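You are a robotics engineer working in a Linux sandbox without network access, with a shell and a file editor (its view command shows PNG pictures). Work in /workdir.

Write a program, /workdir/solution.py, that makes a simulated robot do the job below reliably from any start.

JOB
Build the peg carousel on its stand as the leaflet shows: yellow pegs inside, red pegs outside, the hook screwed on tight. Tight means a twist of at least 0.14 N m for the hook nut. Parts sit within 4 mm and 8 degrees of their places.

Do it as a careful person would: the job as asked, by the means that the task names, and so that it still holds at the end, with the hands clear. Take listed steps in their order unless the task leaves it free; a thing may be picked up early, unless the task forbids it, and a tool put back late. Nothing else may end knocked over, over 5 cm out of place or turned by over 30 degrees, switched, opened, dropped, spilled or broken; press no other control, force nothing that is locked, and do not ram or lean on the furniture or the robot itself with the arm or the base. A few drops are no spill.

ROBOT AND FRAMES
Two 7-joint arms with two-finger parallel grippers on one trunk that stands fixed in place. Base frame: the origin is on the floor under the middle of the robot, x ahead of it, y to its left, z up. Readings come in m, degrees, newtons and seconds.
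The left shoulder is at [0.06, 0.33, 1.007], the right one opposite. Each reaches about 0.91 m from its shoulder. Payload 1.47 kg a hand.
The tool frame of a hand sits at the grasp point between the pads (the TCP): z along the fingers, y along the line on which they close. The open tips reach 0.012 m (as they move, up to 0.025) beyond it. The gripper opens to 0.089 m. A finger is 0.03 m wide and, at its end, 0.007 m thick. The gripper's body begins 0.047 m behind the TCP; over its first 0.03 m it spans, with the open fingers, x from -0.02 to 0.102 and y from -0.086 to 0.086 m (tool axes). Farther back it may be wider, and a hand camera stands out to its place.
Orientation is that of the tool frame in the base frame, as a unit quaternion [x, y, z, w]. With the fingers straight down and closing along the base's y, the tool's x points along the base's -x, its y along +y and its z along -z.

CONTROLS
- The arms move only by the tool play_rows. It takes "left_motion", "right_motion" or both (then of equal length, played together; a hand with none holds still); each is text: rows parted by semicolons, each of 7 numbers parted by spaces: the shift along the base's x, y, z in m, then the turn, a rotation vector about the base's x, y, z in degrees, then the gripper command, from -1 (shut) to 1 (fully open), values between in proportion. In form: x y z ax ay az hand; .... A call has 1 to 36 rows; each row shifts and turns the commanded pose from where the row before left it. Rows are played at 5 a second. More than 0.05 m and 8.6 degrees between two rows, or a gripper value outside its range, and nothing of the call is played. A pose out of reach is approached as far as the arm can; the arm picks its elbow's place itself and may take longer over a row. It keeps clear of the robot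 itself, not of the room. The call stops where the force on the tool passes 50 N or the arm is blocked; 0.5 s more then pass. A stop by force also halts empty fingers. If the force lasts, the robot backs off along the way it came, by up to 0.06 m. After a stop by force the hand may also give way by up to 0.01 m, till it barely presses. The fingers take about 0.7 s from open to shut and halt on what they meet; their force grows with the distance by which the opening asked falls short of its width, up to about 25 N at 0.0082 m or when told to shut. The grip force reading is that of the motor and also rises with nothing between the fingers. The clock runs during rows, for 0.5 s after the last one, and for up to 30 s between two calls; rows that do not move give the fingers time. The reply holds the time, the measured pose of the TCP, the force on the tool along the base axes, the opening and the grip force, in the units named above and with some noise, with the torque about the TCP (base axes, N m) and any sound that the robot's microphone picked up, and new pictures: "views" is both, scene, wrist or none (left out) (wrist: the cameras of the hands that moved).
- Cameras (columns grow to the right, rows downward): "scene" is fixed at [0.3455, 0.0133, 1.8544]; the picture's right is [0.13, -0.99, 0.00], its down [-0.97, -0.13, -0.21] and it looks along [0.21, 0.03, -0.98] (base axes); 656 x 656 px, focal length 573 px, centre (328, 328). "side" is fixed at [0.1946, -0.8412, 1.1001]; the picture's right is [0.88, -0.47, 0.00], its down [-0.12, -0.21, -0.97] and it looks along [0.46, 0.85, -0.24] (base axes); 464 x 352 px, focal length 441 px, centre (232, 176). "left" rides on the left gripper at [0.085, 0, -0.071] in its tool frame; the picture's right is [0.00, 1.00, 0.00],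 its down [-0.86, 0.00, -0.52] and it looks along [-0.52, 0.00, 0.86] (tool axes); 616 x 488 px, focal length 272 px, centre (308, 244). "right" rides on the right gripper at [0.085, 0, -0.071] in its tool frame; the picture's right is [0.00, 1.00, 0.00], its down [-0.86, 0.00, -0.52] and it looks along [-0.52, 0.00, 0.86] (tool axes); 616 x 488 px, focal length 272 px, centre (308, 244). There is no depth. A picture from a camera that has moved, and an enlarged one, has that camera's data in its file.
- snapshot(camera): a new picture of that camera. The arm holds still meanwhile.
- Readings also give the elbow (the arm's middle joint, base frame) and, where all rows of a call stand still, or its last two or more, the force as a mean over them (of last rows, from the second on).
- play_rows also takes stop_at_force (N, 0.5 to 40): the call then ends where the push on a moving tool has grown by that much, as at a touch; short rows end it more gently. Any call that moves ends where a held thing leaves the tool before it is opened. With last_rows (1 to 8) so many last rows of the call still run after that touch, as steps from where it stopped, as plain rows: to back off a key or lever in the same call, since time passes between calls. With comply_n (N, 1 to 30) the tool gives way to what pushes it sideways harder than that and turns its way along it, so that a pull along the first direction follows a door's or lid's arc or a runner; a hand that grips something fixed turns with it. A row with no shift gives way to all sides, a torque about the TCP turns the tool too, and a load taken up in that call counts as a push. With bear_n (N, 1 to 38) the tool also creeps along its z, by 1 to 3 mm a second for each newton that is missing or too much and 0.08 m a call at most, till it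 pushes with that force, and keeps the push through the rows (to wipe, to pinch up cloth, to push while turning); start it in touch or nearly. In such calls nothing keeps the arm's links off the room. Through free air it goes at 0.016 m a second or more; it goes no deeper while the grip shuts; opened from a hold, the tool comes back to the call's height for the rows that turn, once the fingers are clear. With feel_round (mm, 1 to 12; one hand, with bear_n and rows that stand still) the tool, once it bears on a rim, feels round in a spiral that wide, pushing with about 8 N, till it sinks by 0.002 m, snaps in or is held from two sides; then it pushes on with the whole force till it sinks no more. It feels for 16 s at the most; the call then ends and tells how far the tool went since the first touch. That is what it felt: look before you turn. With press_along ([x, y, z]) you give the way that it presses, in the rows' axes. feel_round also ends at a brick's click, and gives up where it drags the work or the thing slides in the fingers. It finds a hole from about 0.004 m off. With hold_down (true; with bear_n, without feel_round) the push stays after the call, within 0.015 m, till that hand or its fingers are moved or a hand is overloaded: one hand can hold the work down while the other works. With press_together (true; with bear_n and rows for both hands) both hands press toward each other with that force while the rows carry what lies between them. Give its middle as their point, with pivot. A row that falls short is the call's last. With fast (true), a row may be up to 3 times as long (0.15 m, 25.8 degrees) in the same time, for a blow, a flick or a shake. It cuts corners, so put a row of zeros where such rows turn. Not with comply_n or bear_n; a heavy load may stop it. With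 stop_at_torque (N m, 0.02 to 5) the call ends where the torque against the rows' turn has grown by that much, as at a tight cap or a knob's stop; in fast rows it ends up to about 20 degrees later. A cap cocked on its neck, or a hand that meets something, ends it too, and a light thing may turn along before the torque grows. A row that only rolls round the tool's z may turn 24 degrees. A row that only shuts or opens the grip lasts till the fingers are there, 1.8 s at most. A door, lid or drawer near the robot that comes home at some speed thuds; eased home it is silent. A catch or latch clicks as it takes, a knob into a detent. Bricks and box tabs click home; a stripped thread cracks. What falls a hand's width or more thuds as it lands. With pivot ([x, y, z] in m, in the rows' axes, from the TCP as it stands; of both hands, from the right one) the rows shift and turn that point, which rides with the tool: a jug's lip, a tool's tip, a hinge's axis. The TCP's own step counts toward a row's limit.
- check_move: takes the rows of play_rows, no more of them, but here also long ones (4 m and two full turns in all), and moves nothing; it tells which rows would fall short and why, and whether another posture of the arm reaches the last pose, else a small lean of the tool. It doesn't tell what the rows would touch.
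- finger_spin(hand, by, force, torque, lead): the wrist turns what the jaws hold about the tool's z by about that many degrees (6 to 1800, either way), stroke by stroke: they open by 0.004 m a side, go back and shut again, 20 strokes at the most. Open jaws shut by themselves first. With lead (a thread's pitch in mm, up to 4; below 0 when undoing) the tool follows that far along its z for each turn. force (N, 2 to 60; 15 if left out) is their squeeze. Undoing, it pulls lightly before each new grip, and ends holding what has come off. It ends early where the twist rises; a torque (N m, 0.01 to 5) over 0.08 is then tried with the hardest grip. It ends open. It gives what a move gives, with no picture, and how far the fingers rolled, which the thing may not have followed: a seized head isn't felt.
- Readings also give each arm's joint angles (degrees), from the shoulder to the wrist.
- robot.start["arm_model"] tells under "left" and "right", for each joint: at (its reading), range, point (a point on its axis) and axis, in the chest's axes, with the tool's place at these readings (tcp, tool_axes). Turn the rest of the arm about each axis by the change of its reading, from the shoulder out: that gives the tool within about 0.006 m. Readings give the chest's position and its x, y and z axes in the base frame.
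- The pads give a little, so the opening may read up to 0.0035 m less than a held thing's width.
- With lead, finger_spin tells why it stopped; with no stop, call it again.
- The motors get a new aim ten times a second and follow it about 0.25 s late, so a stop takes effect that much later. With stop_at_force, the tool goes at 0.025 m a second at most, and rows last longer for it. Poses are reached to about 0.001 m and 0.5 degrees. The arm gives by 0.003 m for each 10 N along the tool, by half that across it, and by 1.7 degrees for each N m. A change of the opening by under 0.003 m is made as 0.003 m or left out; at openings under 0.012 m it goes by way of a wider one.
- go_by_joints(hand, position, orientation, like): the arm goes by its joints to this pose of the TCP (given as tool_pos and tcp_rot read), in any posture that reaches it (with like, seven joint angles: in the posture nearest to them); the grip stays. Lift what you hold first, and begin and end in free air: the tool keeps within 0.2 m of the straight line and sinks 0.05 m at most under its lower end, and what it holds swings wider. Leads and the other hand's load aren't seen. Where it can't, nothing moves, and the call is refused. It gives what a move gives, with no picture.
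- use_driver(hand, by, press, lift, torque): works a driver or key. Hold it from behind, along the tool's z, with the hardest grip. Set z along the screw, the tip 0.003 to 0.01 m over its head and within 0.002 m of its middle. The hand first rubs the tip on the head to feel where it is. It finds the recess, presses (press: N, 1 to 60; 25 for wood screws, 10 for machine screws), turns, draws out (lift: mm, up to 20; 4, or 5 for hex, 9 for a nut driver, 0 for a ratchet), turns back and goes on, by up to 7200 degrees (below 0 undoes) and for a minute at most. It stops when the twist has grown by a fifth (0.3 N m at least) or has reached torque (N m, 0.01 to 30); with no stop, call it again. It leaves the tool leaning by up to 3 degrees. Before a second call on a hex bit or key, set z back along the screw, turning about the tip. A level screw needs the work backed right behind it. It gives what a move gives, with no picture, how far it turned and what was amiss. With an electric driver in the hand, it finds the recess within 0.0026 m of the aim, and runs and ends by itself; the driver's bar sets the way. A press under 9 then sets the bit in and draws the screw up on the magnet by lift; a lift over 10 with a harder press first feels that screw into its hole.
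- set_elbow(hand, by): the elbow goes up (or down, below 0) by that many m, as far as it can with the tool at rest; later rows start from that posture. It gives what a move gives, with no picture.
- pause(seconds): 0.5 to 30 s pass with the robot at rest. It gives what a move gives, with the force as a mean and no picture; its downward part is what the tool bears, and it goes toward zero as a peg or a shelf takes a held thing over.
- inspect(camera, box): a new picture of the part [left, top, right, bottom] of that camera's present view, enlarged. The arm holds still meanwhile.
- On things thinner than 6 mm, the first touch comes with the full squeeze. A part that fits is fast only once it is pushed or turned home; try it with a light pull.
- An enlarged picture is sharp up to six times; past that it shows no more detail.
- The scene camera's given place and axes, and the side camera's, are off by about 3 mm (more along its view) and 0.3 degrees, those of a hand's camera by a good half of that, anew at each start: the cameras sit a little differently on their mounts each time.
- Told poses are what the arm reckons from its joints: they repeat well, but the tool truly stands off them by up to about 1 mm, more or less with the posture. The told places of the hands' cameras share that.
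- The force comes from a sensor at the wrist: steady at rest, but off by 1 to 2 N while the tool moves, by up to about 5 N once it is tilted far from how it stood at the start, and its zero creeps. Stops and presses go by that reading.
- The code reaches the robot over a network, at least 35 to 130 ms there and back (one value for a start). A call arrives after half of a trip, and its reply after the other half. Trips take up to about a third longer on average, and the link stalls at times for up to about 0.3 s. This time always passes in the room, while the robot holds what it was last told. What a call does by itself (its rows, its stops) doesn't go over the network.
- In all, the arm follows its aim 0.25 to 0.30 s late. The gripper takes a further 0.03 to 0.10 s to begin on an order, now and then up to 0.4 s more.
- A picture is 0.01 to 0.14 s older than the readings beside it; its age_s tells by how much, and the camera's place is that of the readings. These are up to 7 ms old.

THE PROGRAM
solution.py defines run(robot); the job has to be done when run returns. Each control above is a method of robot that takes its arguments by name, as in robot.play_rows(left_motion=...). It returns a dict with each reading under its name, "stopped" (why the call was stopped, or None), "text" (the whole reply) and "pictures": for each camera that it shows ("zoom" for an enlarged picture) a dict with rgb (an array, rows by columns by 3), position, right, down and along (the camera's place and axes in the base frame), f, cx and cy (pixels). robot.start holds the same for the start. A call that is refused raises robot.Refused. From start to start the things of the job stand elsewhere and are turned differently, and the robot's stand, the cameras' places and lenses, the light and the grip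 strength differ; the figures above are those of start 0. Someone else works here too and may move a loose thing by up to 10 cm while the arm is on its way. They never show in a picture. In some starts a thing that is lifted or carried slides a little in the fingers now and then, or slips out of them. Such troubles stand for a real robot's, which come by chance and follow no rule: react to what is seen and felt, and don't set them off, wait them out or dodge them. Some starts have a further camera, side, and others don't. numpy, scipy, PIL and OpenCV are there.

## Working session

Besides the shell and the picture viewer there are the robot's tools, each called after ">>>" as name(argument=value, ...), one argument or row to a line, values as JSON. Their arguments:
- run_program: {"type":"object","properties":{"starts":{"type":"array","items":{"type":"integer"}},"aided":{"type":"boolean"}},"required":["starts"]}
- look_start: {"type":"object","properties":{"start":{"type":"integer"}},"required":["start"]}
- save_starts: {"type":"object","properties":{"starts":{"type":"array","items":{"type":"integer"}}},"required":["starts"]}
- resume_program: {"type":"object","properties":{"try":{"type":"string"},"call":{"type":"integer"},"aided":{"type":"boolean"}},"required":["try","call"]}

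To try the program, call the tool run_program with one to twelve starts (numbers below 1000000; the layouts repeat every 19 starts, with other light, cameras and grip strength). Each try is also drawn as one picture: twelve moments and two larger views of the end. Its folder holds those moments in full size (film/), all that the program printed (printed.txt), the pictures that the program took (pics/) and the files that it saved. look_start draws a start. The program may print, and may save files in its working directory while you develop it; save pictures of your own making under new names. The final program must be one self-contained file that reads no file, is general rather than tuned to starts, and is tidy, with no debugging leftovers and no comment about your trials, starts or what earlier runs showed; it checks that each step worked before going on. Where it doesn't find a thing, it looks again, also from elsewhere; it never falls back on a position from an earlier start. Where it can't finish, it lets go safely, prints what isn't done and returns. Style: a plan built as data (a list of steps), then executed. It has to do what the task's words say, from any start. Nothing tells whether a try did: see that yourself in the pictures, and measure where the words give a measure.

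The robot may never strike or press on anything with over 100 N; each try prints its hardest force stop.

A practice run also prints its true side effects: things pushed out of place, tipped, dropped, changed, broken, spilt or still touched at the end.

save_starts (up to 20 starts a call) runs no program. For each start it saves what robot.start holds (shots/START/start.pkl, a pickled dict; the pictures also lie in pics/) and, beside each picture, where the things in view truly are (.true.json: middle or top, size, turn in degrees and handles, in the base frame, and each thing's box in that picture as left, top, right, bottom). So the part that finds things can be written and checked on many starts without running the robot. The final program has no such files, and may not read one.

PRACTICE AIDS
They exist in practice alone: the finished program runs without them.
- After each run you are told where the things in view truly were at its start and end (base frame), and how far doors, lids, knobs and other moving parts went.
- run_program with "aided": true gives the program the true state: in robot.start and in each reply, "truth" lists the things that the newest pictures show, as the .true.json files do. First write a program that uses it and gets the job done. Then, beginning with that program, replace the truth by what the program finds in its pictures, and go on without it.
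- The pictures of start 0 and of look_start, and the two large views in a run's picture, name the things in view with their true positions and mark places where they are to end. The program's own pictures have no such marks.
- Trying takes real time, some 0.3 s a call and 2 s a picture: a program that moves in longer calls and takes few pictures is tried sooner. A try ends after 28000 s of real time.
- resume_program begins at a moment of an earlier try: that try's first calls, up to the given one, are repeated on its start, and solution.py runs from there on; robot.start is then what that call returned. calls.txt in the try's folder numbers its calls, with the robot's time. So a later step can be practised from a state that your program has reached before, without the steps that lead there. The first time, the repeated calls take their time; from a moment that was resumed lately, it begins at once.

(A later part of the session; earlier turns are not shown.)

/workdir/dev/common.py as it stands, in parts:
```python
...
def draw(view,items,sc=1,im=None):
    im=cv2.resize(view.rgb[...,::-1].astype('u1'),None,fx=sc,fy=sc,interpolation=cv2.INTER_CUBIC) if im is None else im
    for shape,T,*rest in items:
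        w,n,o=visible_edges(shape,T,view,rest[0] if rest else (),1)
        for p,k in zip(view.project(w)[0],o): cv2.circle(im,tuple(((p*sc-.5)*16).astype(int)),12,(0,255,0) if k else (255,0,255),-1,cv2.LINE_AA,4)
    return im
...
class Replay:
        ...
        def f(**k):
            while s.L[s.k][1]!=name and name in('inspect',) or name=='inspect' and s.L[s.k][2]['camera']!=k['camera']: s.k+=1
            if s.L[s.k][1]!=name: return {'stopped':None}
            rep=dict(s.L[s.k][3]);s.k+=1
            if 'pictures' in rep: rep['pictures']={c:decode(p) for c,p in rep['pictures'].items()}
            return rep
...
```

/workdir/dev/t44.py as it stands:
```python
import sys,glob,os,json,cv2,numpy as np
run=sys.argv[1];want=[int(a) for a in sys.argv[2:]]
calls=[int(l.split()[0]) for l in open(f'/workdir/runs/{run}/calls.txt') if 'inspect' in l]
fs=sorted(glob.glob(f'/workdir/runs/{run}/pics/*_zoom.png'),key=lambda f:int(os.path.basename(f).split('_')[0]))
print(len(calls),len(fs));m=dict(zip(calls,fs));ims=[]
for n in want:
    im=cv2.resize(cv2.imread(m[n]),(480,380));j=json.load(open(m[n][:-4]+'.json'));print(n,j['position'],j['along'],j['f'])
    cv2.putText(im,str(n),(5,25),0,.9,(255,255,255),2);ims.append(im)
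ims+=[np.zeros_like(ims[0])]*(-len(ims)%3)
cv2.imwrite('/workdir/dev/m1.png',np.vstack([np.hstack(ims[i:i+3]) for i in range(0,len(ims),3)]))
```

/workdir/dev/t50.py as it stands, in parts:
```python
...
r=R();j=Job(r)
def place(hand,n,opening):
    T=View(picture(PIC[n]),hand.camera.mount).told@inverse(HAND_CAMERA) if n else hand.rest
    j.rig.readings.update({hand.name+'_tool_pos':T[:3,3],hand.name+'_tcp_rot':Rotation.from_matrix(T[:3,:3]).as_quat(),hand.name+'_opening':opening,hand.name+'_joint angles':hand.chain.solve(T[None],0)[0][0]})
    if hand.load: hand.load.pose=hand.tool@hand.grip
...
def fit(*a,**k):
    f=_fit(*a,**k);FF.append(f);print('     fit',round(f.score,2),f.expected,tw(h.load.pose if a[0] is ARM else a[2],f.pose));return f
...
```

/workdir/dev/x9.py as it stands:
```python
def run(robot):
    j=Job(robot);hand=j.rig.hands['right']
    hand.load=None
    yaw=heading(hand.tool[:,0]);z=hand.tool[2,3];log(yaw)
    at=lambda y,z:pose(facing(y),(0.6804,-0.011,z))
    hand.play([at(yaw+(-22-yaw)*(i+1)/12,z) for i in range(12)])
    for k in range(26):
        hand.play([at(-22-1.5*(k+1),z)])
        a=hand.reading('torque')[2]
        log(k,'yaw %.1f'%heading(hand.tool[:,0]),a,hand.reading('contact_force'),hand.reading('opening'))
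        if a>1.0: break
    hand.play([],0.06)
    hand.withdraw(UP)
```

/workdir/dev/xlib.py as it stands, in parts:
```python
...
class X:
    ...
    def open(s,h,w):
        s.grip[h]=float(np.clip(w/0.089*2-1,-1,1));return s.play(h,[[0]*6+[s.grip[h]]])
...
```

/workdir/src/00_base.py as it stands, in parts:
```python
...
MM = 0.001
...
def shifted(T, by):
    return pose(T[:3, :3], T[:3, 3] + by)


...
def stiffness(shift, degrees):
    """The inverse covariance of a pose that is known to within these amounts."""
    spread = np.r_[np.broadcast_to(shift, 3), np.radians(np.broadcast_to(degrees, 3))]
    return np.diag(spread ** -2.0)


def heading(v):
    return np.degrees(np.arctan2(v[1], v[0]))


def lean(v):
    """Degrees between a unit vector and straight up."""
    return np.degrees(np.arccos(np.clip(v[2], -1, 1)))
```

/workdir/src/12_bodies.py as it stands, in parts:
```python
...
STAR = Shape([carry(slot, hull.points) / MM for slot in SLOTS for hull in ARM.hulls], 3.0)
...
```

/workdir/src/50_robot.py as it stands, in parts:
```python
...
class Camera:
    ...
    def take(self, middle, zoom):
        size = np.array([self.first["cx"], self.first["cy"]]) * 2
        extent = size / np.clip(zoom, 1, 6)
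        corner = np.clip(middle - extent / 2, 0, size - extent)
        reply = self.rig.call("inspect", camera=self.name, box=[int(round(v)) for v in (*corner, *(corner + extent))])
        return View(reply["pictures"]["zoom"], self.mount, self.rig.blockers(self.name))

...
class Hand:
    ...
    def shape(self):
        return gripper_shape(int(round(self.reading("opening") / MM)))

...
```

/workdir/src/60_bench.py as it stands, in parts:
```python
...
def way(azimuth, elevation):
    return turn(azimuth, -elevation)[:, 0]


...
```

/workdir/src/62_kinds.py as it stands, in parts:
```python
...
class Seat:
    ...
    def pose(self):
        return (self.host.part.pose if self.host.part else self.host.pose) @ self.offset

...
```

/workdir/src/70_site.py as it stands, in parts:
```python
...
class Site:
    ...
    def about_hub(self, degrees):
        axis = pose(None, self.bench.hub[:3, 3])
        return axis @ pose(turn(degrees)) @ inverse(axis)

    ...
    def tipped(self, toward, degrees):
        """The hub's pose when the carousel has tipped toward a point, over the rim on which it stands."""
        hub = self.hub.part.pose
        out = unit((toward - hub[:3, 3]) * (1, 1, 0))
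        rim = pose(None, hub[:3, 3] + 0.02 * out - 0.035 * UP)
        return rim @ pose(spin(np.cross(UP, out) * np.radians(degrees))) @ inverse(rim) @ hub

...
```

View /workdir/dev/m1.png

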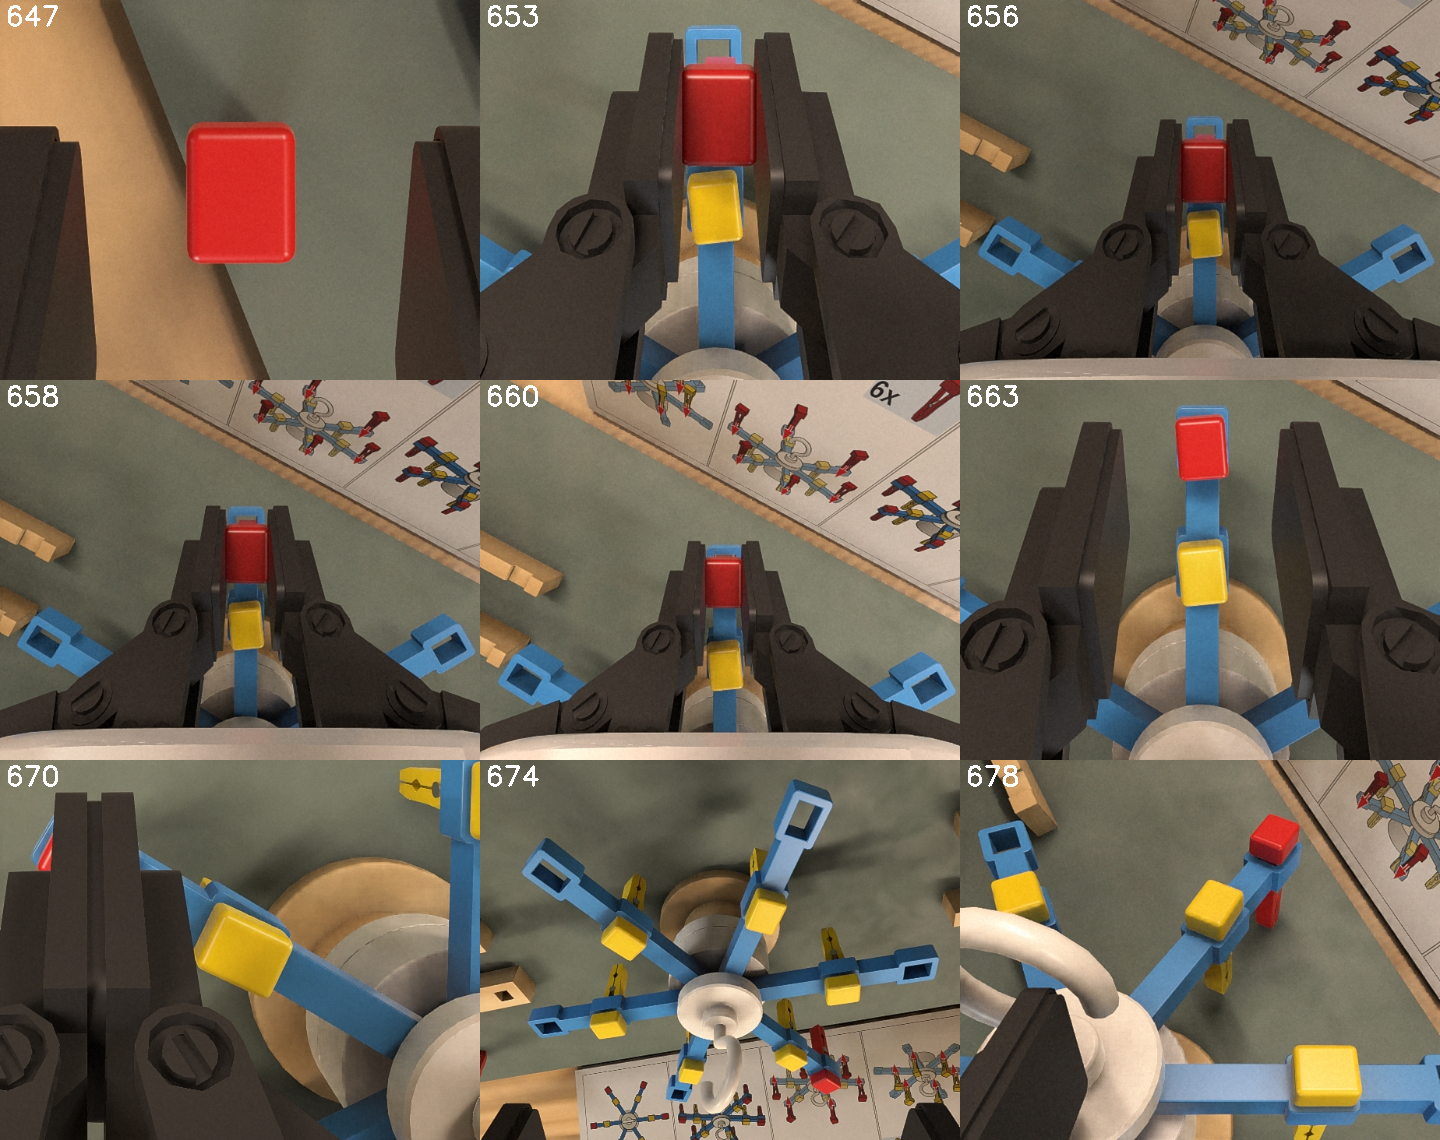

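```bash
cd /workdir && ls runs/059_start192/film && grep -n "def pressing_poses" -A48 src/66_planner.py && grep -n "PRESS_HOVER" src/*.py && python - <<'E'
import glob,os,json
run='059_start192'
calls=[int(l.split()[0]) for l in open(f'/workdir/runs/{run}/calls.txt') if 'inspect' in l]
fs=sorted(glob.glob(f'/workdir/runs/{run}/pics/*_zoom.png'),key=lambda f:int(os.path.basename(f).split('_')[0]))
m=dict(zip(calls,fs))
for n in (629,636,663,670,674): print(n,m[n],open(m[n][:-4]+'.json').read())
E
```

```text
00_0s.png
01_47s.png
02_139s.png
03_231s.png
04_333s.png
05_546s.png
06_761s.png
07_1165s.png
08_1372s.png
09_1609s.png
10_2006s.png
11_2231s.png
192:def pressing_poses(hands, points, clutter):
193-    """A hand and its tool pose for each of one or two points that are to be pressed together, if there are any."""
194-    best, chosen = np.inf, None
195-    for order in itertools.permutations(hands, len(points)):
196-        firsts, *seconds = [fingertip_poses(hand, point, clutter) for hand, point in zip(order, points)]
197-        for cost, hand, tool, bodies in firsts:
198-            if not seconds and cost < best:
199-                best, chosen = cost, {hand: tool}
200-            taken = seconds and cost < best and Clutter(bodies, None)
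201-            for more, other, other_tool, other_bodies in seconds[0] if taken else ():
202-                if cost + more >= best:
203-                    break
204-                room = min(taken.spacing(*body, 0.05) for body in other_bodies)
205-                if room > 0.015 and (total := cost + more + 2 * ramp(room, 0.05, 0.015)) < best:
206-                    best, chosen = total, {hand: tool, other: other_tool}
207-    return chosen
208-
209-
210-RUN_UP = 5 * MM
211-
212-
213-@dataclass(eq=False)
214-class Shove:
215-    """The shut fingertips come down at the tool pose and push a part by the shift, to where there is this hold on it."""
216-    tool: np.ndarray
217-    shift: np.ndarray
218-    hold: Hold
219-    cost: float
220-
221-    @property
222-    def stops(self):
223-        return [shifted(self.tool, by) for by in (UP * HOVER, 0, self.shift, self.shift + UP * HOVER)]
224-
225-    @cached_property
226-    def fingers(self):
227-        return [(gripper_shape(0), T) for A, B in itertools.pairwise(self.stops) for T in sweep(A, B, step=0.01)]
228-
229-    @property
230-    def lane(self):
231-        """The bodies that need room: the part on its way, with a little to spare at both ends."""
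232-        part, far = self.hold.station.target, np.linalg.norm(self.shift)
233-        return [(part.kind.shape, shifted(part.pose, self.shift * d / far)) for d in np.arange(-0.02, far + 0.02, 0.01)]
234-
235-    def meets(self, part):
236-        """Whether another part is in the way of the push or of the hold after it."""
237-        opened = [(gripper_shape(self.hold.opening), shifted(self.hold.tool, self.hold.back * d)) for d in (0, 0.025, 0.05)]
238-        return not apart(Clutter([part.body], None), self.fingers + self.lane + opened, 6 * MM)
239-
240-
src/66_planner.py:175:PRESS_HOVER = 0.05
src/66_planner.py:186:        ends = [raised(tools[k], z) for z in (-0.004, PRESS_HOVER / 2, PRESS_HOVER)]
src/80_job.py:326:            return {hand: raised(tool, z if hand is presser else max(z - PRESS_HOVER / 2, min(z / 2, 0))) for hand, tool in tools.items()}
src/80_job.py:333:        hovers = sorted(poses(PRESS_HOVER).items(), key=lambda item: np.linalg.norm((item[0].tool - item[1])[:3, 3]))
src/80_job.py:338:        for start, end in itertools.pairwise((PRESS_HOVER, *np.arange(-1, -18, -2) * MM)):
src/80_job.py:344:        travel(end, PRESS_HOVER)
629 /workdir/runs/059_start192/pics/678_zoom.png {"position": [0.7964, -0.1812, 1.0374], "right": [-0.5365, -0.8438, 0.0123], "down": [-0.8084, 0.5181, 0.2793], "along": [-0.242, 0.1398, -0.9601], "f": 779.6, "cx": 308.0, "cy": 258.4, "age_s": 0.027}
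636 /workdir/runs/059_start192/pics/685_zoom.png {"position": [0.7426, -0.259, 0.9308], "right": [-1.0, -0.0027, 0.0051], "down": [0.0031, 0.4859, 0.874], "along": [-0.0048, 0.874, -0.4859], "f": 669.1, "cx": 349.9, "cy": 463.3, "age_s": 0.042}
663 /workdir/runs/059_start192/pics/713_zoom.png {"position": [0.8143, -0.0366, 1.0472], "right": [0.476, -0.8794, -0.0016], "down": [-0.8792, -0.476, 0.0209], "along": [-0.0192, -0.0086, -0.9998], "f": 763.9, "cx": 301.0, "cy": -13.4, "age_s": 0.021}
670 /workdir/runs/059_start192/pics/720_zoom.png {"position": [0.8198, -0.073, 1.0186], "right": [-0.5024, -0.8646, -0.0006], "down": [-0.8644, 0.5022, 0.0257], "along": [-0.022, 0.0134, -0.9997], "f": 939.8, "cx": 114.2, "cy": -41.5, "age_s": 0.036}
674 /workdir/runs/059_start192/pics/724_zoom.png {"position": [0.4747, -0.0563, 1.0278], "right": [0.2535, 0.9674, 0.0025], "down": [0.6082, -0.1613, 0.7773], "along": [0.7523, -0.1955, -0.6292], "f": 572.9, "cx": 308.0, "cy": 350.5, "age_s": 0.041}
```

```bash
cd /workdir && cat src/50_robot.py | sed -n 1,330p
```

```text
# ---------------------------------------------------------------- the robot

FULL_OPENING = 0.089
HOVER = 0.075
ROLL = 135
HAND_CAMERA = pose(np.column_stack([(0, 1, 0), unit([-0.8563, 0, -0.5165]), unit([-0.5165, 0, 0.8563])]), (0.085, 0, -0.071))


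def facing(yaw, pitch=0.0):
    """A tool orientation: its camera on the side of this heading, its fingers tipped that way by the pitch."""
    return turn(yaw, -pitch, 180)


class Camera:
    def __init__(self, rig, name, doubt, spread):
        self.rig, self.name, self.mount = rig, name, Mount(np.eye(4), doubt, spread)
        self.first = rig.robot.start["pictures"][name]

    def whole(self):
        """The camera's present field of view, without a new picture."""
        view = View(dict(self.first, rgb=np.zeros((8, 8, 3))), self.mount, self.rig.blockers(self.name))
        view.size = 2 * view.centre
        if self.name in HANDS:
            view.told = self.rig.hands[self.name].tool @ HAND_CAMERA
        return view

    def take(self, middle, zoom):
        size = np.array([self.first["cx"], self.first["cy"]]) * 2
        extent = size / np.clip(zoom, 1, 6)
        corner = np.clip(middle - extent / 2, 0, size - extent)
        reply = self.rig.call("inspect", camera=self.name, box=[int(round(v)) for v in (*corner, *(corner + extent))])
        return View(reply["pictures"]["zoom"], self.mount, self.rig.blockers(self.name))

    def look(self, points, margin=0.012, tiles=1):
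        """New enlarged pictures that together cover the points: up to so many tiles each way."""
        view = self.whole()
        pixels, depth = view.project(points)
        inside = view.shows(points)
        if not inside.any():
            return []
        pad = margin * view.f / depth[inside].min()
        low, high = np.maximum(pixels[inside].min(0) - pad, 0), np.minimum(pixels[inside].max(0) + pad, view.size)
        zoom = tiles / ((high - low) / view.size).max()
        extent = view.size / min(zoom, 6)
        counts = np.ceil((high - low) / extent - 1e-6).astype(int)
        middles = [low + (high - low) * (np.array(cell) + 0.5) / counts for cell in np.ndindex(*counts)]
        return [self.take(middle, zoom) for middle in middles if (abs(pixels[inside] - middle) < extent / 2).all(1).any()]


class Hand:
    """One arm with its gripper and camera; load is the part that it holds, at pose grip in the tool frame."""

    def __init__(self, rig, name):
        start = rig.robot.start
        self.rig, self.name = rig, name
        self.chain = Chain(start["arm_model"][name], pose(np.array(start["chest axes"]).T, start["chest position"]))
        self.camera = Camera(rig, name, 0.7 * MM, stiffness(2 * MM, 0.2))
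        self.asked = FULL_OPENING
        self.load, self.grip = None, None

    @property
    def other(self):
        return self.rig.hands[OTHER[self.name]]

    def reading(self, name):
        return np.array(self.rig.readings[f"{self.name}_{name}"])

    @property
    def tool(self):
        return pose(Rotation.from_quat(self.reading("tcp_rot")).as_matrix(), self.reading("tool_pos"))

    @property
    def shape(self):
        return gripper_shape(int(round(self.reading("opening") / MM)))

    @property
    def present_grip(self):
        return Grip(self.grip, round(self.reading("opening") / MM))

    @property
    def bodies(self):
        return [(self.shape, self.tool), *self.chain.bodies(self.reading("joint angles"))]

    def room(self, clutter, T, most=0.02):
        """The headroom and the spacing that the gripper and its load would have at tool pose T."""
        bodies = [(self.shape, T)] + ([(self.load.kind.shape, T @ self.grip)] if self.load else [])
        return np.min([(min(most, clutter.headroom(*body)), clutter.spacing(*body, most)) for body in bodies], axis=0)

    def rows(self, poses):
        steps = [twist_between(A, B) for A, B in zip([self.tool, *poses], poses)] or [np.zeros(6)]
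        return [" ".join(f"{v:.5f}" for v in (*s[:3], *np.degrees(s[3:]), 2 * self.asked / FULL_OPENING - 1)) for s in steps]

    def play(self, poses, opening=None, **options):
        """One row to each pose, with the new opening from half way on; returns why the arm stopped early, if it did."""
        rows = self.rows(poses)[:max(0, min(len(poses) // 2, len(poses) - 5))]
        self.asked = self.asked if opening is None else np.clip(opening, 0, FULL_OPENING)
        rows += self.rows(poses)[len(rows):]
        for first in range(0, len(rows), 36):
            stopped = self.rig.call("play_rows", **{f"{self.name}_motion": ";".join(rows[first:first + 36])}, **options)["stopped"]
            if self.load:
                self.load.pose = self.tool @ self.grip
                if not self.holds:
                    lost, self.load = self.load, None
                    self.rig.missed.append(lost.middle)
                    raise Setback(f"the {lost.kind.name} slipped out of the fingers")
            if stopped:
                return stopped
        return None

    def move(self, *goals, step=0.02, **options):
        """Goes along straight lines through the goals."""
        path = [self.tool]
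        for goal in goals:
            path += sweep(path[-1], goal, step=step)
        return self.play(eased(path), **options)

    def home_in(self, goal):
        """Goes to a pose, and repeats what the friction of the joints has left of the way."""
        self.move(goal)
        for _ in range(3):
            left = np.linalg.norm((self.tool - goal)[:2, 3])
            if left > 5 * MM:
                raise Setback(f"the {self.name} hand does not get to its place")
            if left > 0.7 * MM:
                self.play([goal])

    @property
    def holds(self):
        """Whether the fingers, told to shut, stand on something."""
        return self.asked == 0 and self.reading("opening") > 2.5 * MM

    def seize(self, part, grip):
        """Shuts the fingers on a part, which they centre and square up."""
        self.play([], 0.0)
        found, width = self.reading("opening") / MM, grip.width
        if not max(width - 4.5, 2.5) < found < width + 2:
            self.play([], (max(width, found) + 8) * MM)
            raise Setback(f"the {part.kind.name} measured {found:.0f} mm in the fingers instead of {width}")
        off = twist_between(np.eye(4), inverse(self.tool) @ part.pose @ inverse(grip.pose))
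        self.load, self.grip = part, nudged(np.eye(4), off * (1, 0, 1, 0, 1, 0)) @ grip.pose

    def release(self, opening):
        self.load = None
        self.play([], opening * MM)

    def reaches(self, poses, margin=3):
        return np.isfinite(self.chain.solve(np.array(poses), margin)[1])

    def inward(self, T):
        return units((self.chain.shoulder - T[:3, 3]) * (1, 1, 0))

    def drawn_in(self, T):
        """The pose, brought as much nearer to the shoulder as is needed to reach it."""
        poses = [shifted(T, self.inward(T) * d) for d in np.arange(0, 0.1, 0.005)]
        return poses[self.reaches(poses, 4).argmax()]

    def withdraw(self, back, far=HOVER):
        """Moves along back; the later part may slant inward to stay within reach."""
        self.move(*(self.drawn_in(shifted(self.tool, back * far * k / 3)) for k in (1, 2, 3)), step=0.012)

    def can_follow(self, path):
        joints, awkward = self.chain.solve(np.array(path), margin=3)
        rolls = np.r_[self.reading("joint angles")[6], joints[:, 6]]
        return np.isfinite(awkward[2:]).all() and abs(np.diff(rolls)).max() < 90

    def route(self, goal, clutter, margin=0.015):
        """The lowest way to the goal, up, across and down, that the arm can follow with room to spare."""
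        start = self.tool
        ends = [(T[:3, 3], self.room(clutter, T, margin)) for T in (start, goal)]

        def clear(T):
            wanted = [np.minimum(room, 0.7 * room) - MM + 0.1 * np.linalg.norm(T[:3, 3] - end) for end, room in ends]
            return (self.room(clutter, T, margin) >= np.minimum(margin, np.minimum(*wanted))).all()

        def aloft(T, height, back):
            return shifted(T, UP * max(0, height - T[2, 3]) + back * self.inward(T))

        lowest = min(start[2, 3], goal[2, 3])
        for back, rise in itertools.product((0, 0.04, 0.1, -0.06), np.arange(0, 0.25, 0.03)):
            up, down = aloft(start, lowest + rise, back), aloft(goal, lowest + rise, back)
            for turns in (0, 1, -1):
                legs = ((start, up, 0), (up, down, turns), (down, goal, 0))
                path = [start] + [T for A, B, n in legs if A is up or not np.allclose(A, B) for T in sweep(A, B, n)]
                if self.can_follow(path):
                    if all(map(clear, path[1:])):
                        return path
                    break
        return None

    def travel(self, goal, clutter, opening=None):
        path = self.route(goal, clutter)
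        if path is None:
            raise Setback(f"the {self.name} arm has no free way")
        stopped = self.play(eased(path) + [goal], opening)
        if stopped:
            raise Setback(f"the {self.name} arm was stopped on its way: {stopped}")

    def swing(self, goal):
        """Goes by the joints into the posture that suits the goal best; tells whether it could."""
        joints = self.chain.solve(goal[None], margin=3)[0][0]
        try:
            self.rig.call("go_by_joints", hand=self.name, position=goal[:3, 3].tolist(), like=joints.tolist(),
                          orientation=Rotation.from_matrix(goal[:3, :3]).as_quat().tolist())
        except self.rig.robot.Refused:
            return False
        return True

    @property
    def rest(self):
        return pose(facing(0), self.chain.shoulder * (1, 1.55, 1) + (0.27, 0, 0))

    def vantage(self, target, way, distance, clutter):
        """A tool pose from which the camera sees the target, as nearly as may be from the given way."""
        tools = []
        for yaw, pitch in itertools.product(range(0, 360, 15), range(-30, 51, 10)):
            camera = pose(facing(yaw, pitch)) @ HAND_CAMERA
            sight = camera[:3, :3] @ unit([0, -0.1, 1])
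            tools.append((pose(facing(yaw, pitch), target - distance * sight - camera[:3, 3]), -sight @ way))
        tools, match = map(np.array, zip(*tools))
        joints, awkward = self.chain.solve(tools)
        cost = 4 * np.arccos(match.clip(-1, 1)) + awkward + abs(joints[:, 6] - self.reading("joint angles")[6]) / 400
        for k in np.argsort(cost)[:np.isfinite(cost).sum()]:
            if self.room(clutter, tools[k]).min() >= 0.015:
                return tools[k]
        return None


class Rig:
    """The robot with its latest readings, and the places where parts have gone missing."""

    def __init__(self, robot):
        self.robot, self.readings, self.missed = robot, dict(robot.start), []
        self.hands = {name: Hand(self, name) for name in HANDS}
        self.scene = Camera(self, "scene", 1.5 * MM, stiffness((3 * MM, 3 * MM, 6 * MM), 0.3))

    def call(self, control, **arguments):
        reply = getattr(self.robot, control)(**arguments)
        self.readings.update(reply)
        return reply

    def blockers(self, camera):
        """The robot's bodies that may hide things from the named camera."""
        bodies = []
        for name, hand in self.hands.items():
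            if name == camera:
                mirrored = 2 * bool(hand.load)  # the pads reflect what they hold, which blurs its edges there
                bodies.append((gripper_shape(int(round(hand.reading("opening") / MM)) - mirrored, False), hand.tool))
            else:
                bodies += hand.bodies
        return bodies
```

```bash
cd /workdir && sed -n 170,192p src/66_planner.py; grep -n "def gripper_shape" -A40 src/12_bodies.py; grep -n "TIPS" src/*.py | head; python - <<'E'
import cv2,numpy as np
ims=[cv2.imread(f'/workdir/runs/059_start192/film/{n}.png') for n in ('08_1372s','09_1609s','11_2231s')]
print(ims[0].shape)
h,w=ims[0].shape[:2]
out=[cv2.resize(im[int(h*.36):int(h*.66),int(w*.46):int(w*.76)],(600,600),interpolation=cv2.INTER_CUBIC) for im in ims]
cv2.imwrite('/workdir/dev/m2.png',np.hstack(out))
E
```

```text
def apart(clutter, bodies, least):
    return all(clutter.spacing(*body, least) >= least for body in bodies)


PRESS_HOVER = 0.05


def fingertip_poses(hand, point, clutter):
    """The best tool poses that have the shut fingertips on a point, as (cost, hand, pose, the arm's bodies)."""
    turns = np.array(list(itertools.product(range(0, 360, 15), (0, 15, -15, 30, -30, 45, -45))))
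    tools = np.array([pose(facing(*t), point - facing(*t) @ (-13 * np.sign(t[1]), 0, finger_tip(0)) * MM) for t in turns])
    joints, awkward = hand.chain.solve(tools, 6)
    cost = awkward + (turns[:, 1] / 35) ** 2 + abs(joints[:, 6] - hand.reading("joint angles")[6]) / 300
    shut, options = gripper_shape(0), []
    for k in np.argsort(cost)[:np.isfinite(cost).sum()]:
        ends = [raised(tools[k], z) for z in (-0.004, PRESS_HOVER / 2, PRESS_HOVER)]
        if hand.reaches(ends).all() and all(clutter.spacing(shut, T, 5 * MM) > 4 * MM for T in ends):
            options.append((cost[k], hand, tools[k], [(shut, tools[k]), *hand.chain.bodies(joints[k])[1:]]))
    return options[:60]


def pressing_poses(hands, points, clutter):
9:def gripper_shape(opening, whole=True):
10-    """The gripper in its tool frame at an opening in whole mm; if not whole, only what its camera sees."""
11-    out = min(50, 86 - opening / 2)
12-    linkage = [(x, y, z) for x in (-8, 8) for y, z in ((4, -45), (17, -45), (30, -60), (out, -72), (out, -105), (4, -105))]
13-    finger = [box((-15, 15), (0, 7), (-38, 0)), box((-8, 8), (1, 13), (-45, -12)), box((-14, 14), (0, 17), (-51, -37)),
14-              np.array(linkage, float)]
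15-    pieces = [(piece + (0, opening / 2, finger_tip(opening))) * (1, side, 1) for piece in finger for side in (1, -1)]
16-    pieces.append(np.vstack([box((-20, 29), (-50, 50), [-45]), box((-37, 37), (-50, 50), [-150])]))
17-    if whole:
18-        pieces += [box((-57, -30), (-18, 18), (-124, -79)), box((72, 112), (-22, 22), (-104, -60)),
19-                   np.vstack([box((75, 95), (-12, 12), [-85]), box([30], (-12, 12), (-135, -105))]),
20-                   lathe([(44, -150), (56, -290)], 8)]
21-    return Shape(pieces, 4.0)
22-
23-
24-def pads_shape():
25-    """The ends of the wide open fingers, as the hand's camera sees them."""
26-    shape = Shape([box((-14, 16), (44.45 * side, 51 * side), (-26, 10)) for side in (1, -1)], 1.0)
27-    shape.edges = tuple(column[shape.edges[0][:, 2] > -0.01] for column in shape.edges)
28-    return shape
29-
30-
31-def racks_shape(rails=(10.5, 291.5, 29.5, 128.0, 6.1, 25.5), blocks=(-28.0, -268.0, 58.2, 95.3, 13.0, 19.5)):
32-    """The two rails for the arms and the three blocks for the pegs, from the middle of the mat's top."""
33-    return Shape([box((x + k * apart - half, x + k * apart + half), (y - long, y + long), (0, high))
34-                  for (x, y, apart, long, half, high), ks in ((rails, (-1, 1)), (blocks, (-1, 0, 1))) for k in ks], 2.5)
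35-
36-
37-def hub_face(points):
38-    """Which points, in the hub's frame, are on its top face and not in a slot."""
39-    angle = (np.arctan2(points[:, 1], points[:, 0]) + np.pi / 6) % (np.pi / 3) - np.pi / 6
40-    out, beside = np.hypot(points[:, 0], points[:, 1]) / MM * (np.cos(angle), abs(np.sin(angle)))
41-    return (np.hypot(out, beside) < 34) & ((abs(out - 22) > 6.4) | (beside > 4.9))
42-
43-
44-ARM, PEG, HOOK, HUB, RACKS, PADS = arm_shape(), peg_shape(), hook_shape(), hub_shape(), racks_shape(), pads_shape()
45-BERTH = Shape([box((-10, 10), (-8, 8), (0, 19))], 2.0)
46-HUB_FACE = hub_face, (0.045, 0.045)
47-BARE_MAT = lambda points: (MAT.distance(points - UP * MM) < 0) & (RACKS.distance(points + UP * MM) > 0), (0.19, 0.47)
48-SLOTS = [pose(turn(a), turn(a)[:, 0] * 0.022) for a in range(0, 360, 60)]
49-STAR = Shape([carry(slot, hull.points) / MM for slot in SLOTS for hull in ARM.hulls], 3.0)
src/62_kinds.py:5:TIPS = UP * 0.02
src/62_kinds.py:67:        return np.array([within(grip.pose, TIPS) for grip in self.grips])
src/80_job.py:119:            self.snags.append(carry(tool, TIPS))
(400, 640, 3)
```

View /workdir/dev/m2.png

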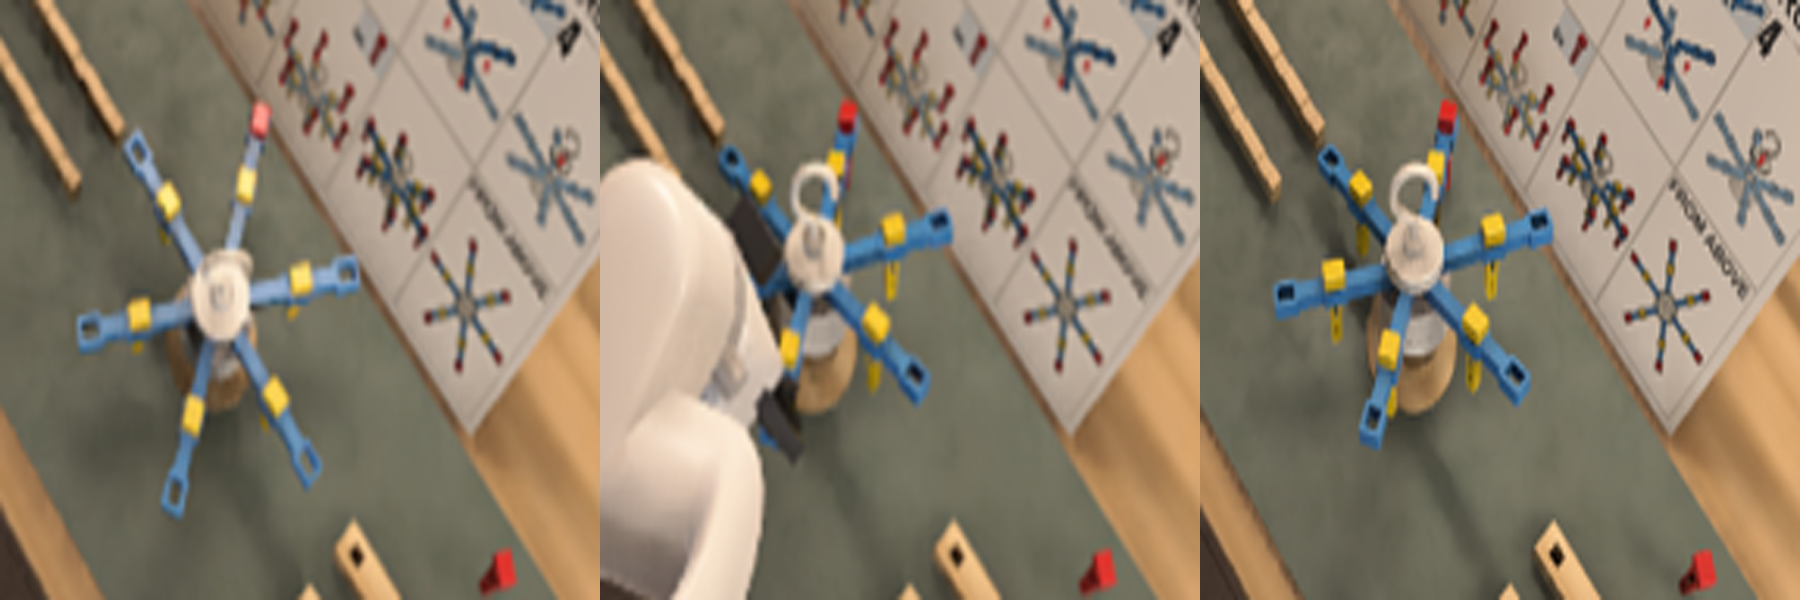

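```bash
cd /workdir && python dev/t44.py 059_start192 636 640 674 678 680 683 686 689 692 && cat dev/t50.py && cat runs/059_start192/printed.txt | head -3 && cat src/90_run.py
```

```text
295 295
636 [0.7426, -0.259, 0.9308] [-0.0048, 0.874, -0.4859] 669.1
640 [0.3518, -0.3032, 1.8569] [0.2256, 0.2627, -0.9381] 2192.4
674 [0.4747, -0.0563, 1.0278] [0.7523, -0.1955, -0.6292] 572.9
678 [0.7474, -0.1248, 1.0029] [0.1576, 0.2835, -0.946] 643.4
680 [0.7795, -0.0661, 1.0197] [-0.0086, -0.0241, -0.9997] 718.0
683 [0.7679, 0.0264, 1.0029] [0.0804, -0.3122, -0.9466] 883.5
686 [0.4752, -0.0571, 1.0293] [0.7512, -0.1973, -0.6299] 573.7
689 [0.4954, -0.2155, 1.0282] [0.6745, 0.392, -0.6256] 568.8
692 [0.626, 0.095, 1.0274] [0.2026, -0.7551, -0.6235] 572.9
exec(open('/workdir/dev/common.py').read())
RUN='057_start196'
calls=[int(l.split()[0]) for l in open(f'/workdir/runs/{RUN}/calls.txt') if 'inspect' in l]
fs=sorted(glob.glob(f'/workdir/runs/{RUN}/pics/*_zoom.png'),key=lambda f:int(os.path.basename(f).split('_')[0]));PIC=dict(zip(calls,fs))
start=dict(readlog('/workdir/runs/056_start177')[0][3])
start['pictures']={c:picture(f'/workdir/runs/{RUN}/pics/000_{c}.png') for c in ('scene','left','right')}
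class R:
    class Refused(Exception): pass
    def __init__(s): s.start=start;s.q=[]
    def inspect(s,camera,box): return {'pictures':{'zoom':picture(PIC[s.q.pop(0)])}}
r=R();j=Job(r)
def place(hand,n,opening):
    T=View(picture(PIC[n]),hand.camera.mount).told@inverse(HAND_CAMERA) if n else hand.rest
    j.rig.readings.update({hand.name+'_tool_pos':T[:3,3],hand.name+'_tcp_rot':Rotation.from_matrix(T[:3,:3]).as_quat(),hand.name+'_opening':opening,hand.name+'_joint angles':hand.chain.solve(T[None],0)[0][0]})
    if hand.load: hand.load.pose=hand.tool@hand.grip
for h in j.hands: place(h,0,.089)
r.q=calls[:10]
def watch(hand,*a): place(hand.other,0,.089);place(hand,r.q[0],.089);return True
j.watch=watch;j.find_bench();print(j.bench.hub[:3,3],(j.bench.mat-j.bench.hub)[:3,3])
h=j.rig.hands['left'];place(h.other,0,.089);place(h,212,.0122)
seat=min(j.arm_seats,key=lambda s:np.linalg.norm((s.pose-h.tool)[:2,3]))
for s in j.arm_seats:
    if s is not seat: s.part=Part(ARMS,s.pose)
h.load=Part(ARMS,raised(seat.pose,ARMS.entry+.009));h.grip=inverse(h.tool)@h.load.pose
_fit=fit;FF=[]
def fit(*a,**k):
    f=_fit(*a,**k);FF.append(f);print('     fit',round(f.score,2),f.expected,tw(h.load.pose if a[0] is ARM else a[2],f.pose));return f
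if __name__=='__main__':
  ims=[]
  for n in (212,217,219):
    place(h,n,.0122);r.q=[n];v=[h.camera.take(np.zeros(2),1)];before=h.load.pose
    try: print(n,j.measure_load(h,v),h.load.score,np.round(seat.misfit(h.load.pose),4))
    except Setback as e: print(n,e)
    if n==212: j.sight(j.hub.part,v,[h.load.body])
    ims+=[np.hstack([draw(v[0],[(ARM,before)]),draw(v[0],[(ARM,h.load.pose)])])]
  cv2.imwrite('dev/m1.png',np.vstack(ims[:2]))
Setback: the arm measured 0 mm in the fingers instead of 12.
Setback: the hook slipped out of the fingers.
Setback: the fingers have no room at the arm.


# ---------------------------------------------------------------- the plan

PLAN = [
    ("find the hub on its stand", Job.find_bench),
    ("set three arms into every other slot", Job.fill, "every other slot"),
    ("set three arms into the slots between", Job.fill, "the slots between"),
    ("start the hook on the stud", Job.fill, "the stud"),
    ("screw the hook tight", Job.tighten),
    ("see that the carousel sits level", Job.level),
    ("press the yellow pegs into the inner holes", Job.fill, "the inner holes"),
    ("press the red pegs into the outer holes", Job.fill, "the outer holes"),
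    ("look the carousel over and straighten its arms", Job.finish),
]
SETBACKS_IN_A_ROW, SETBACKS_IN_ALL = 8, 40


def run(robot):
    """Works through the plan. After a setback of any kind it goes through it again, and the steps skip what is done."""
    job, reached = Job(robot), 0
    for _ in range(SETBACKS_IN_ALL):
        try:
            job.empty_hands()
            job.level()
            for number, (_, step, *arguments) in enumerate(PLAN):
                step(job, *arguments)
                reached = max(reached, number + 1)
            print("The carousel is built.")
            return
        except Exception as setback:
            print(f"Setback: {setback}.")
            job.setbacks += 1
            if job.setbacks >= SETBACKS_IN_A_ROW:
                break
    with suppress(Exception):
        job.empty_hands()
    print("Not done: " + "; ".join(name for name, *_ in PLAN[reached:]) + ".")
```

View /workdir/dev/m1.png

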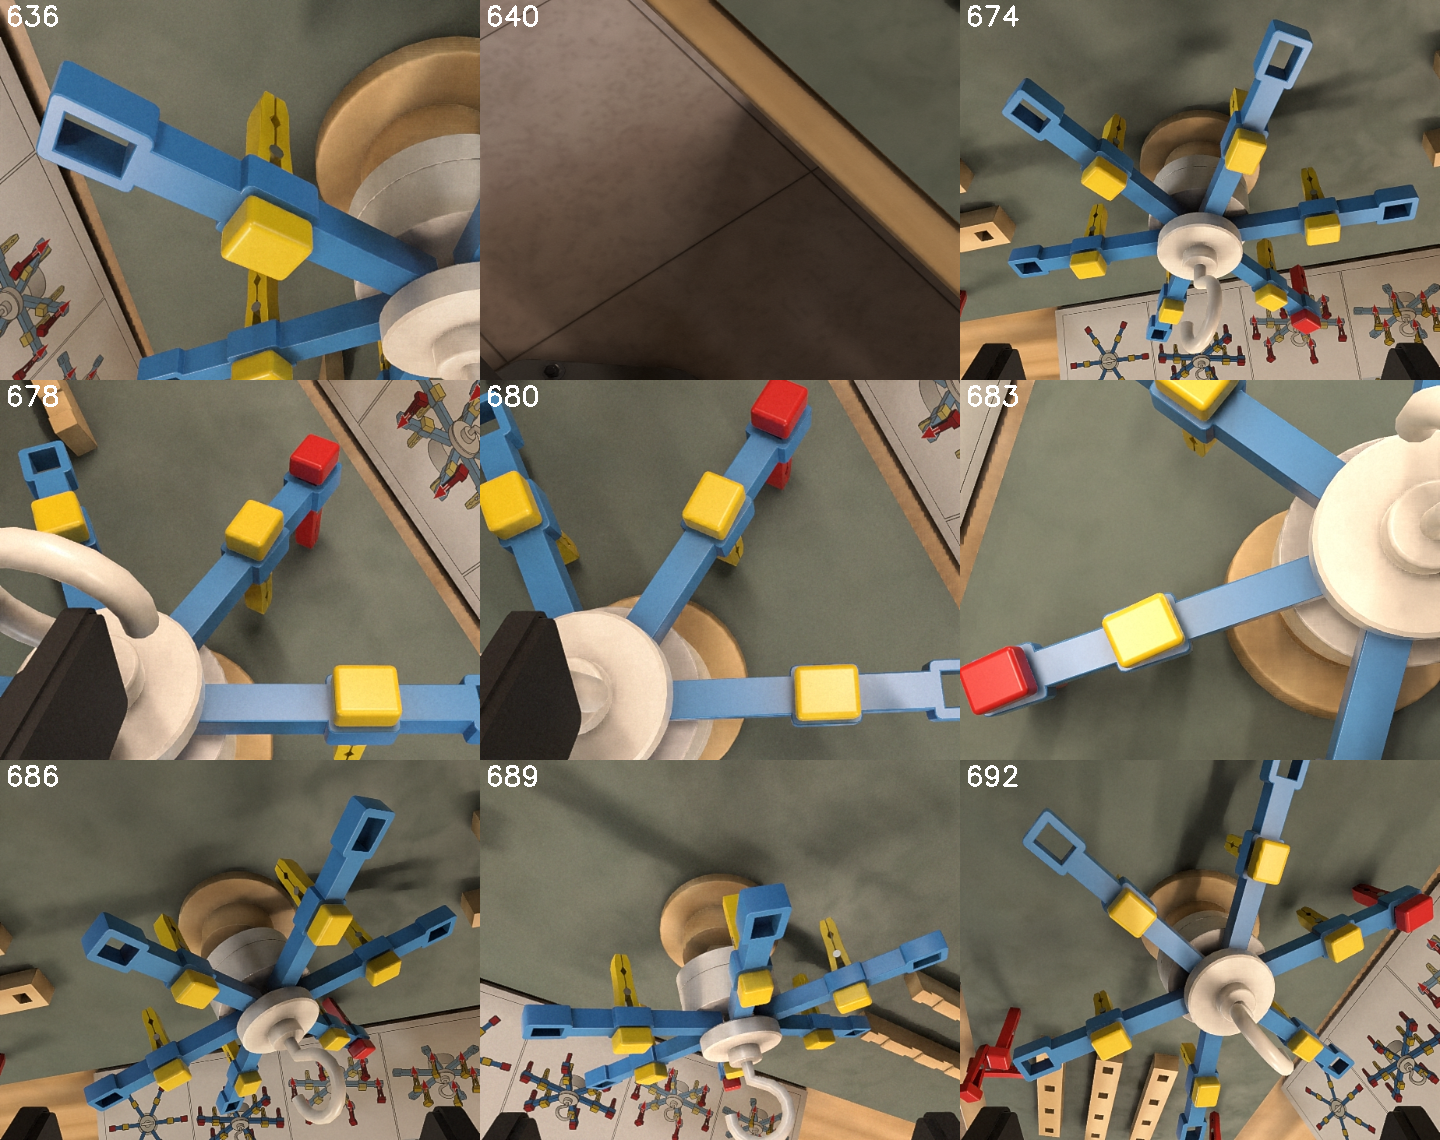

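```bash
cd /workdir && cat > dev/t51.py <<'E'
src=open('/workdir/dev/t50.py').read().replace('057_start196','059_start192').split("h=j.rig.hands['left']")[0]
exec(src)
def view(n,name,opening):
    h=j.rig.hands[name];place(h.other,0,.089);place(h,n,opening);r.q=[n];return h.camera.take(np.zeros(2),1)
hub=j.bench.hub
def star(views,label):
    gs=[shifted(j.about_hub(y)@T,way(28,0)*d*MM) for y in (-6,0) for d in (0,8) for T in (hub,j.tipped(hub[:3,3]-way(28,0),5),j.tipped(hub[:3,3]+way(28,0),5))]
    fs=[fit(STAR,'blue',T,views,[],(10,7,5,4,3,2,1,1,0,0),stiffness(8*MM,6),doubt=.1*MM) for T in gs]
    b=max(fs,key=lambda f:f.merit);z=b.pose[:3,2]
    print(label,round(b.score,2),b.expected,'shift',np.round((b.pose-hub)[:3,3]*1e3,1),'lean %.1f toward %.0f'%(lean(z),heading(z)),'yaw %.1f'%heading(b.pose[:3,0]@hub[:3,:3]),flush=True)
    return b.pose
if __name__=='__main__':
    ims=[]
    for label,vs in (('656-663',[(656,'right',.014),(663,'right',.04)]),('670',[(670,'left',0)]),('674',[(674,'left',.089)]),('678-680',[(678,'right',.089),(680,'right',.089)]),('683',[(683,'left',.089)])):
        views=[view(*v) for v in vs];T=star(views,label);ims+=[cv2.resize(draw(views[-1],[(STAR,T)]),(480,380))]
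    ims.append(ims[0]*0)
    cv2.imwrite('dev/m1.png',np.vstack([np.hstack(ims[:3]),np.hstack(ims[3:])]))
E
time python dev/t51.py; grep -n "def hub_shape" -A12 src/*.py
```

```text
[ 0.6803 -0.1103  0.8182] [-0.0199 -0.0003 -0.069 ]
656-663 0.44 605 shift [-0.4  0.1  1. ] lean 2.7 toward 51 yaw -2.2
670 0.39 182 shift [ 0.6 -0.9  2.8] lean 1.7 toward 20 yaw -0.8
674 0.56 900 shift [-0.3 -0.2  2.5] lean 0.2 toward -35 yaw -2.0
678-680 0.06 609 shift [-2.1 -1.2  5. ] lean 8.5 toward 117 yaw -3.6
683 0.02 308 shift [ 2.8 -2.1 -3.5] lean 7.0 toward 115 yaw 1.9
src/10_shapes.py:146:def hub_shape(radius=34.0, at=22.0, slot=(6.4, 4.9), boss=(8.0, 12.0), stud=(4.0, 23.0), deep=69.0):
src/10_shapes.py-147-    """Origin in the middle of the top face; x toward a slot. Its edges are the rims of that face."""
src/10_shapes.py-148-    shape = Shape([lathe([(radius, -35), (radius, 0)], 48), lathe([(boss[0], -1), boss], 16),
src/10_shapes.py-149-                   lathe([(stud[0], 0), stud], 12), lathe([(26, -deep), (26, -30)], 16),
src/10_shapes.py-150-                   lathe([(44, -deep), (44, 9 - deep)], 24)])
src/10_shapes.py-151-    samples = [(radius * turn(a)[:, 0], turn(a)[:, 1], UP, turn(a)[:, 0]) for a in range(0, 360, 3)]
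src/10_shapes.py-152-    for place, side, share in itertools.product(range(0, 360, 60), range(4), np.linspace(-0.75, 0.75, 6)):
src/10_shapes.py-153-        out, along = turn(place + 90 * side).T[:2]
src/10_shapes.py-154-        point = at * turn(place)[:, 0] + slot[side % 2] * out + share * slot[1 - side % 2] * along
src/10_shapes.py-155-        samples.append((point, along, UP, -out))
src/10_shapes.py-156-    point, *directions = np.array(samples).transpose(1, 0, 2)
src/10_shapes.py-157-    shape.edges = (point * MM, *directions)
src/10_shapes.py-158-    return shape
real	0m22.150s
user	0m40.368s
sys	0m0.239s
```

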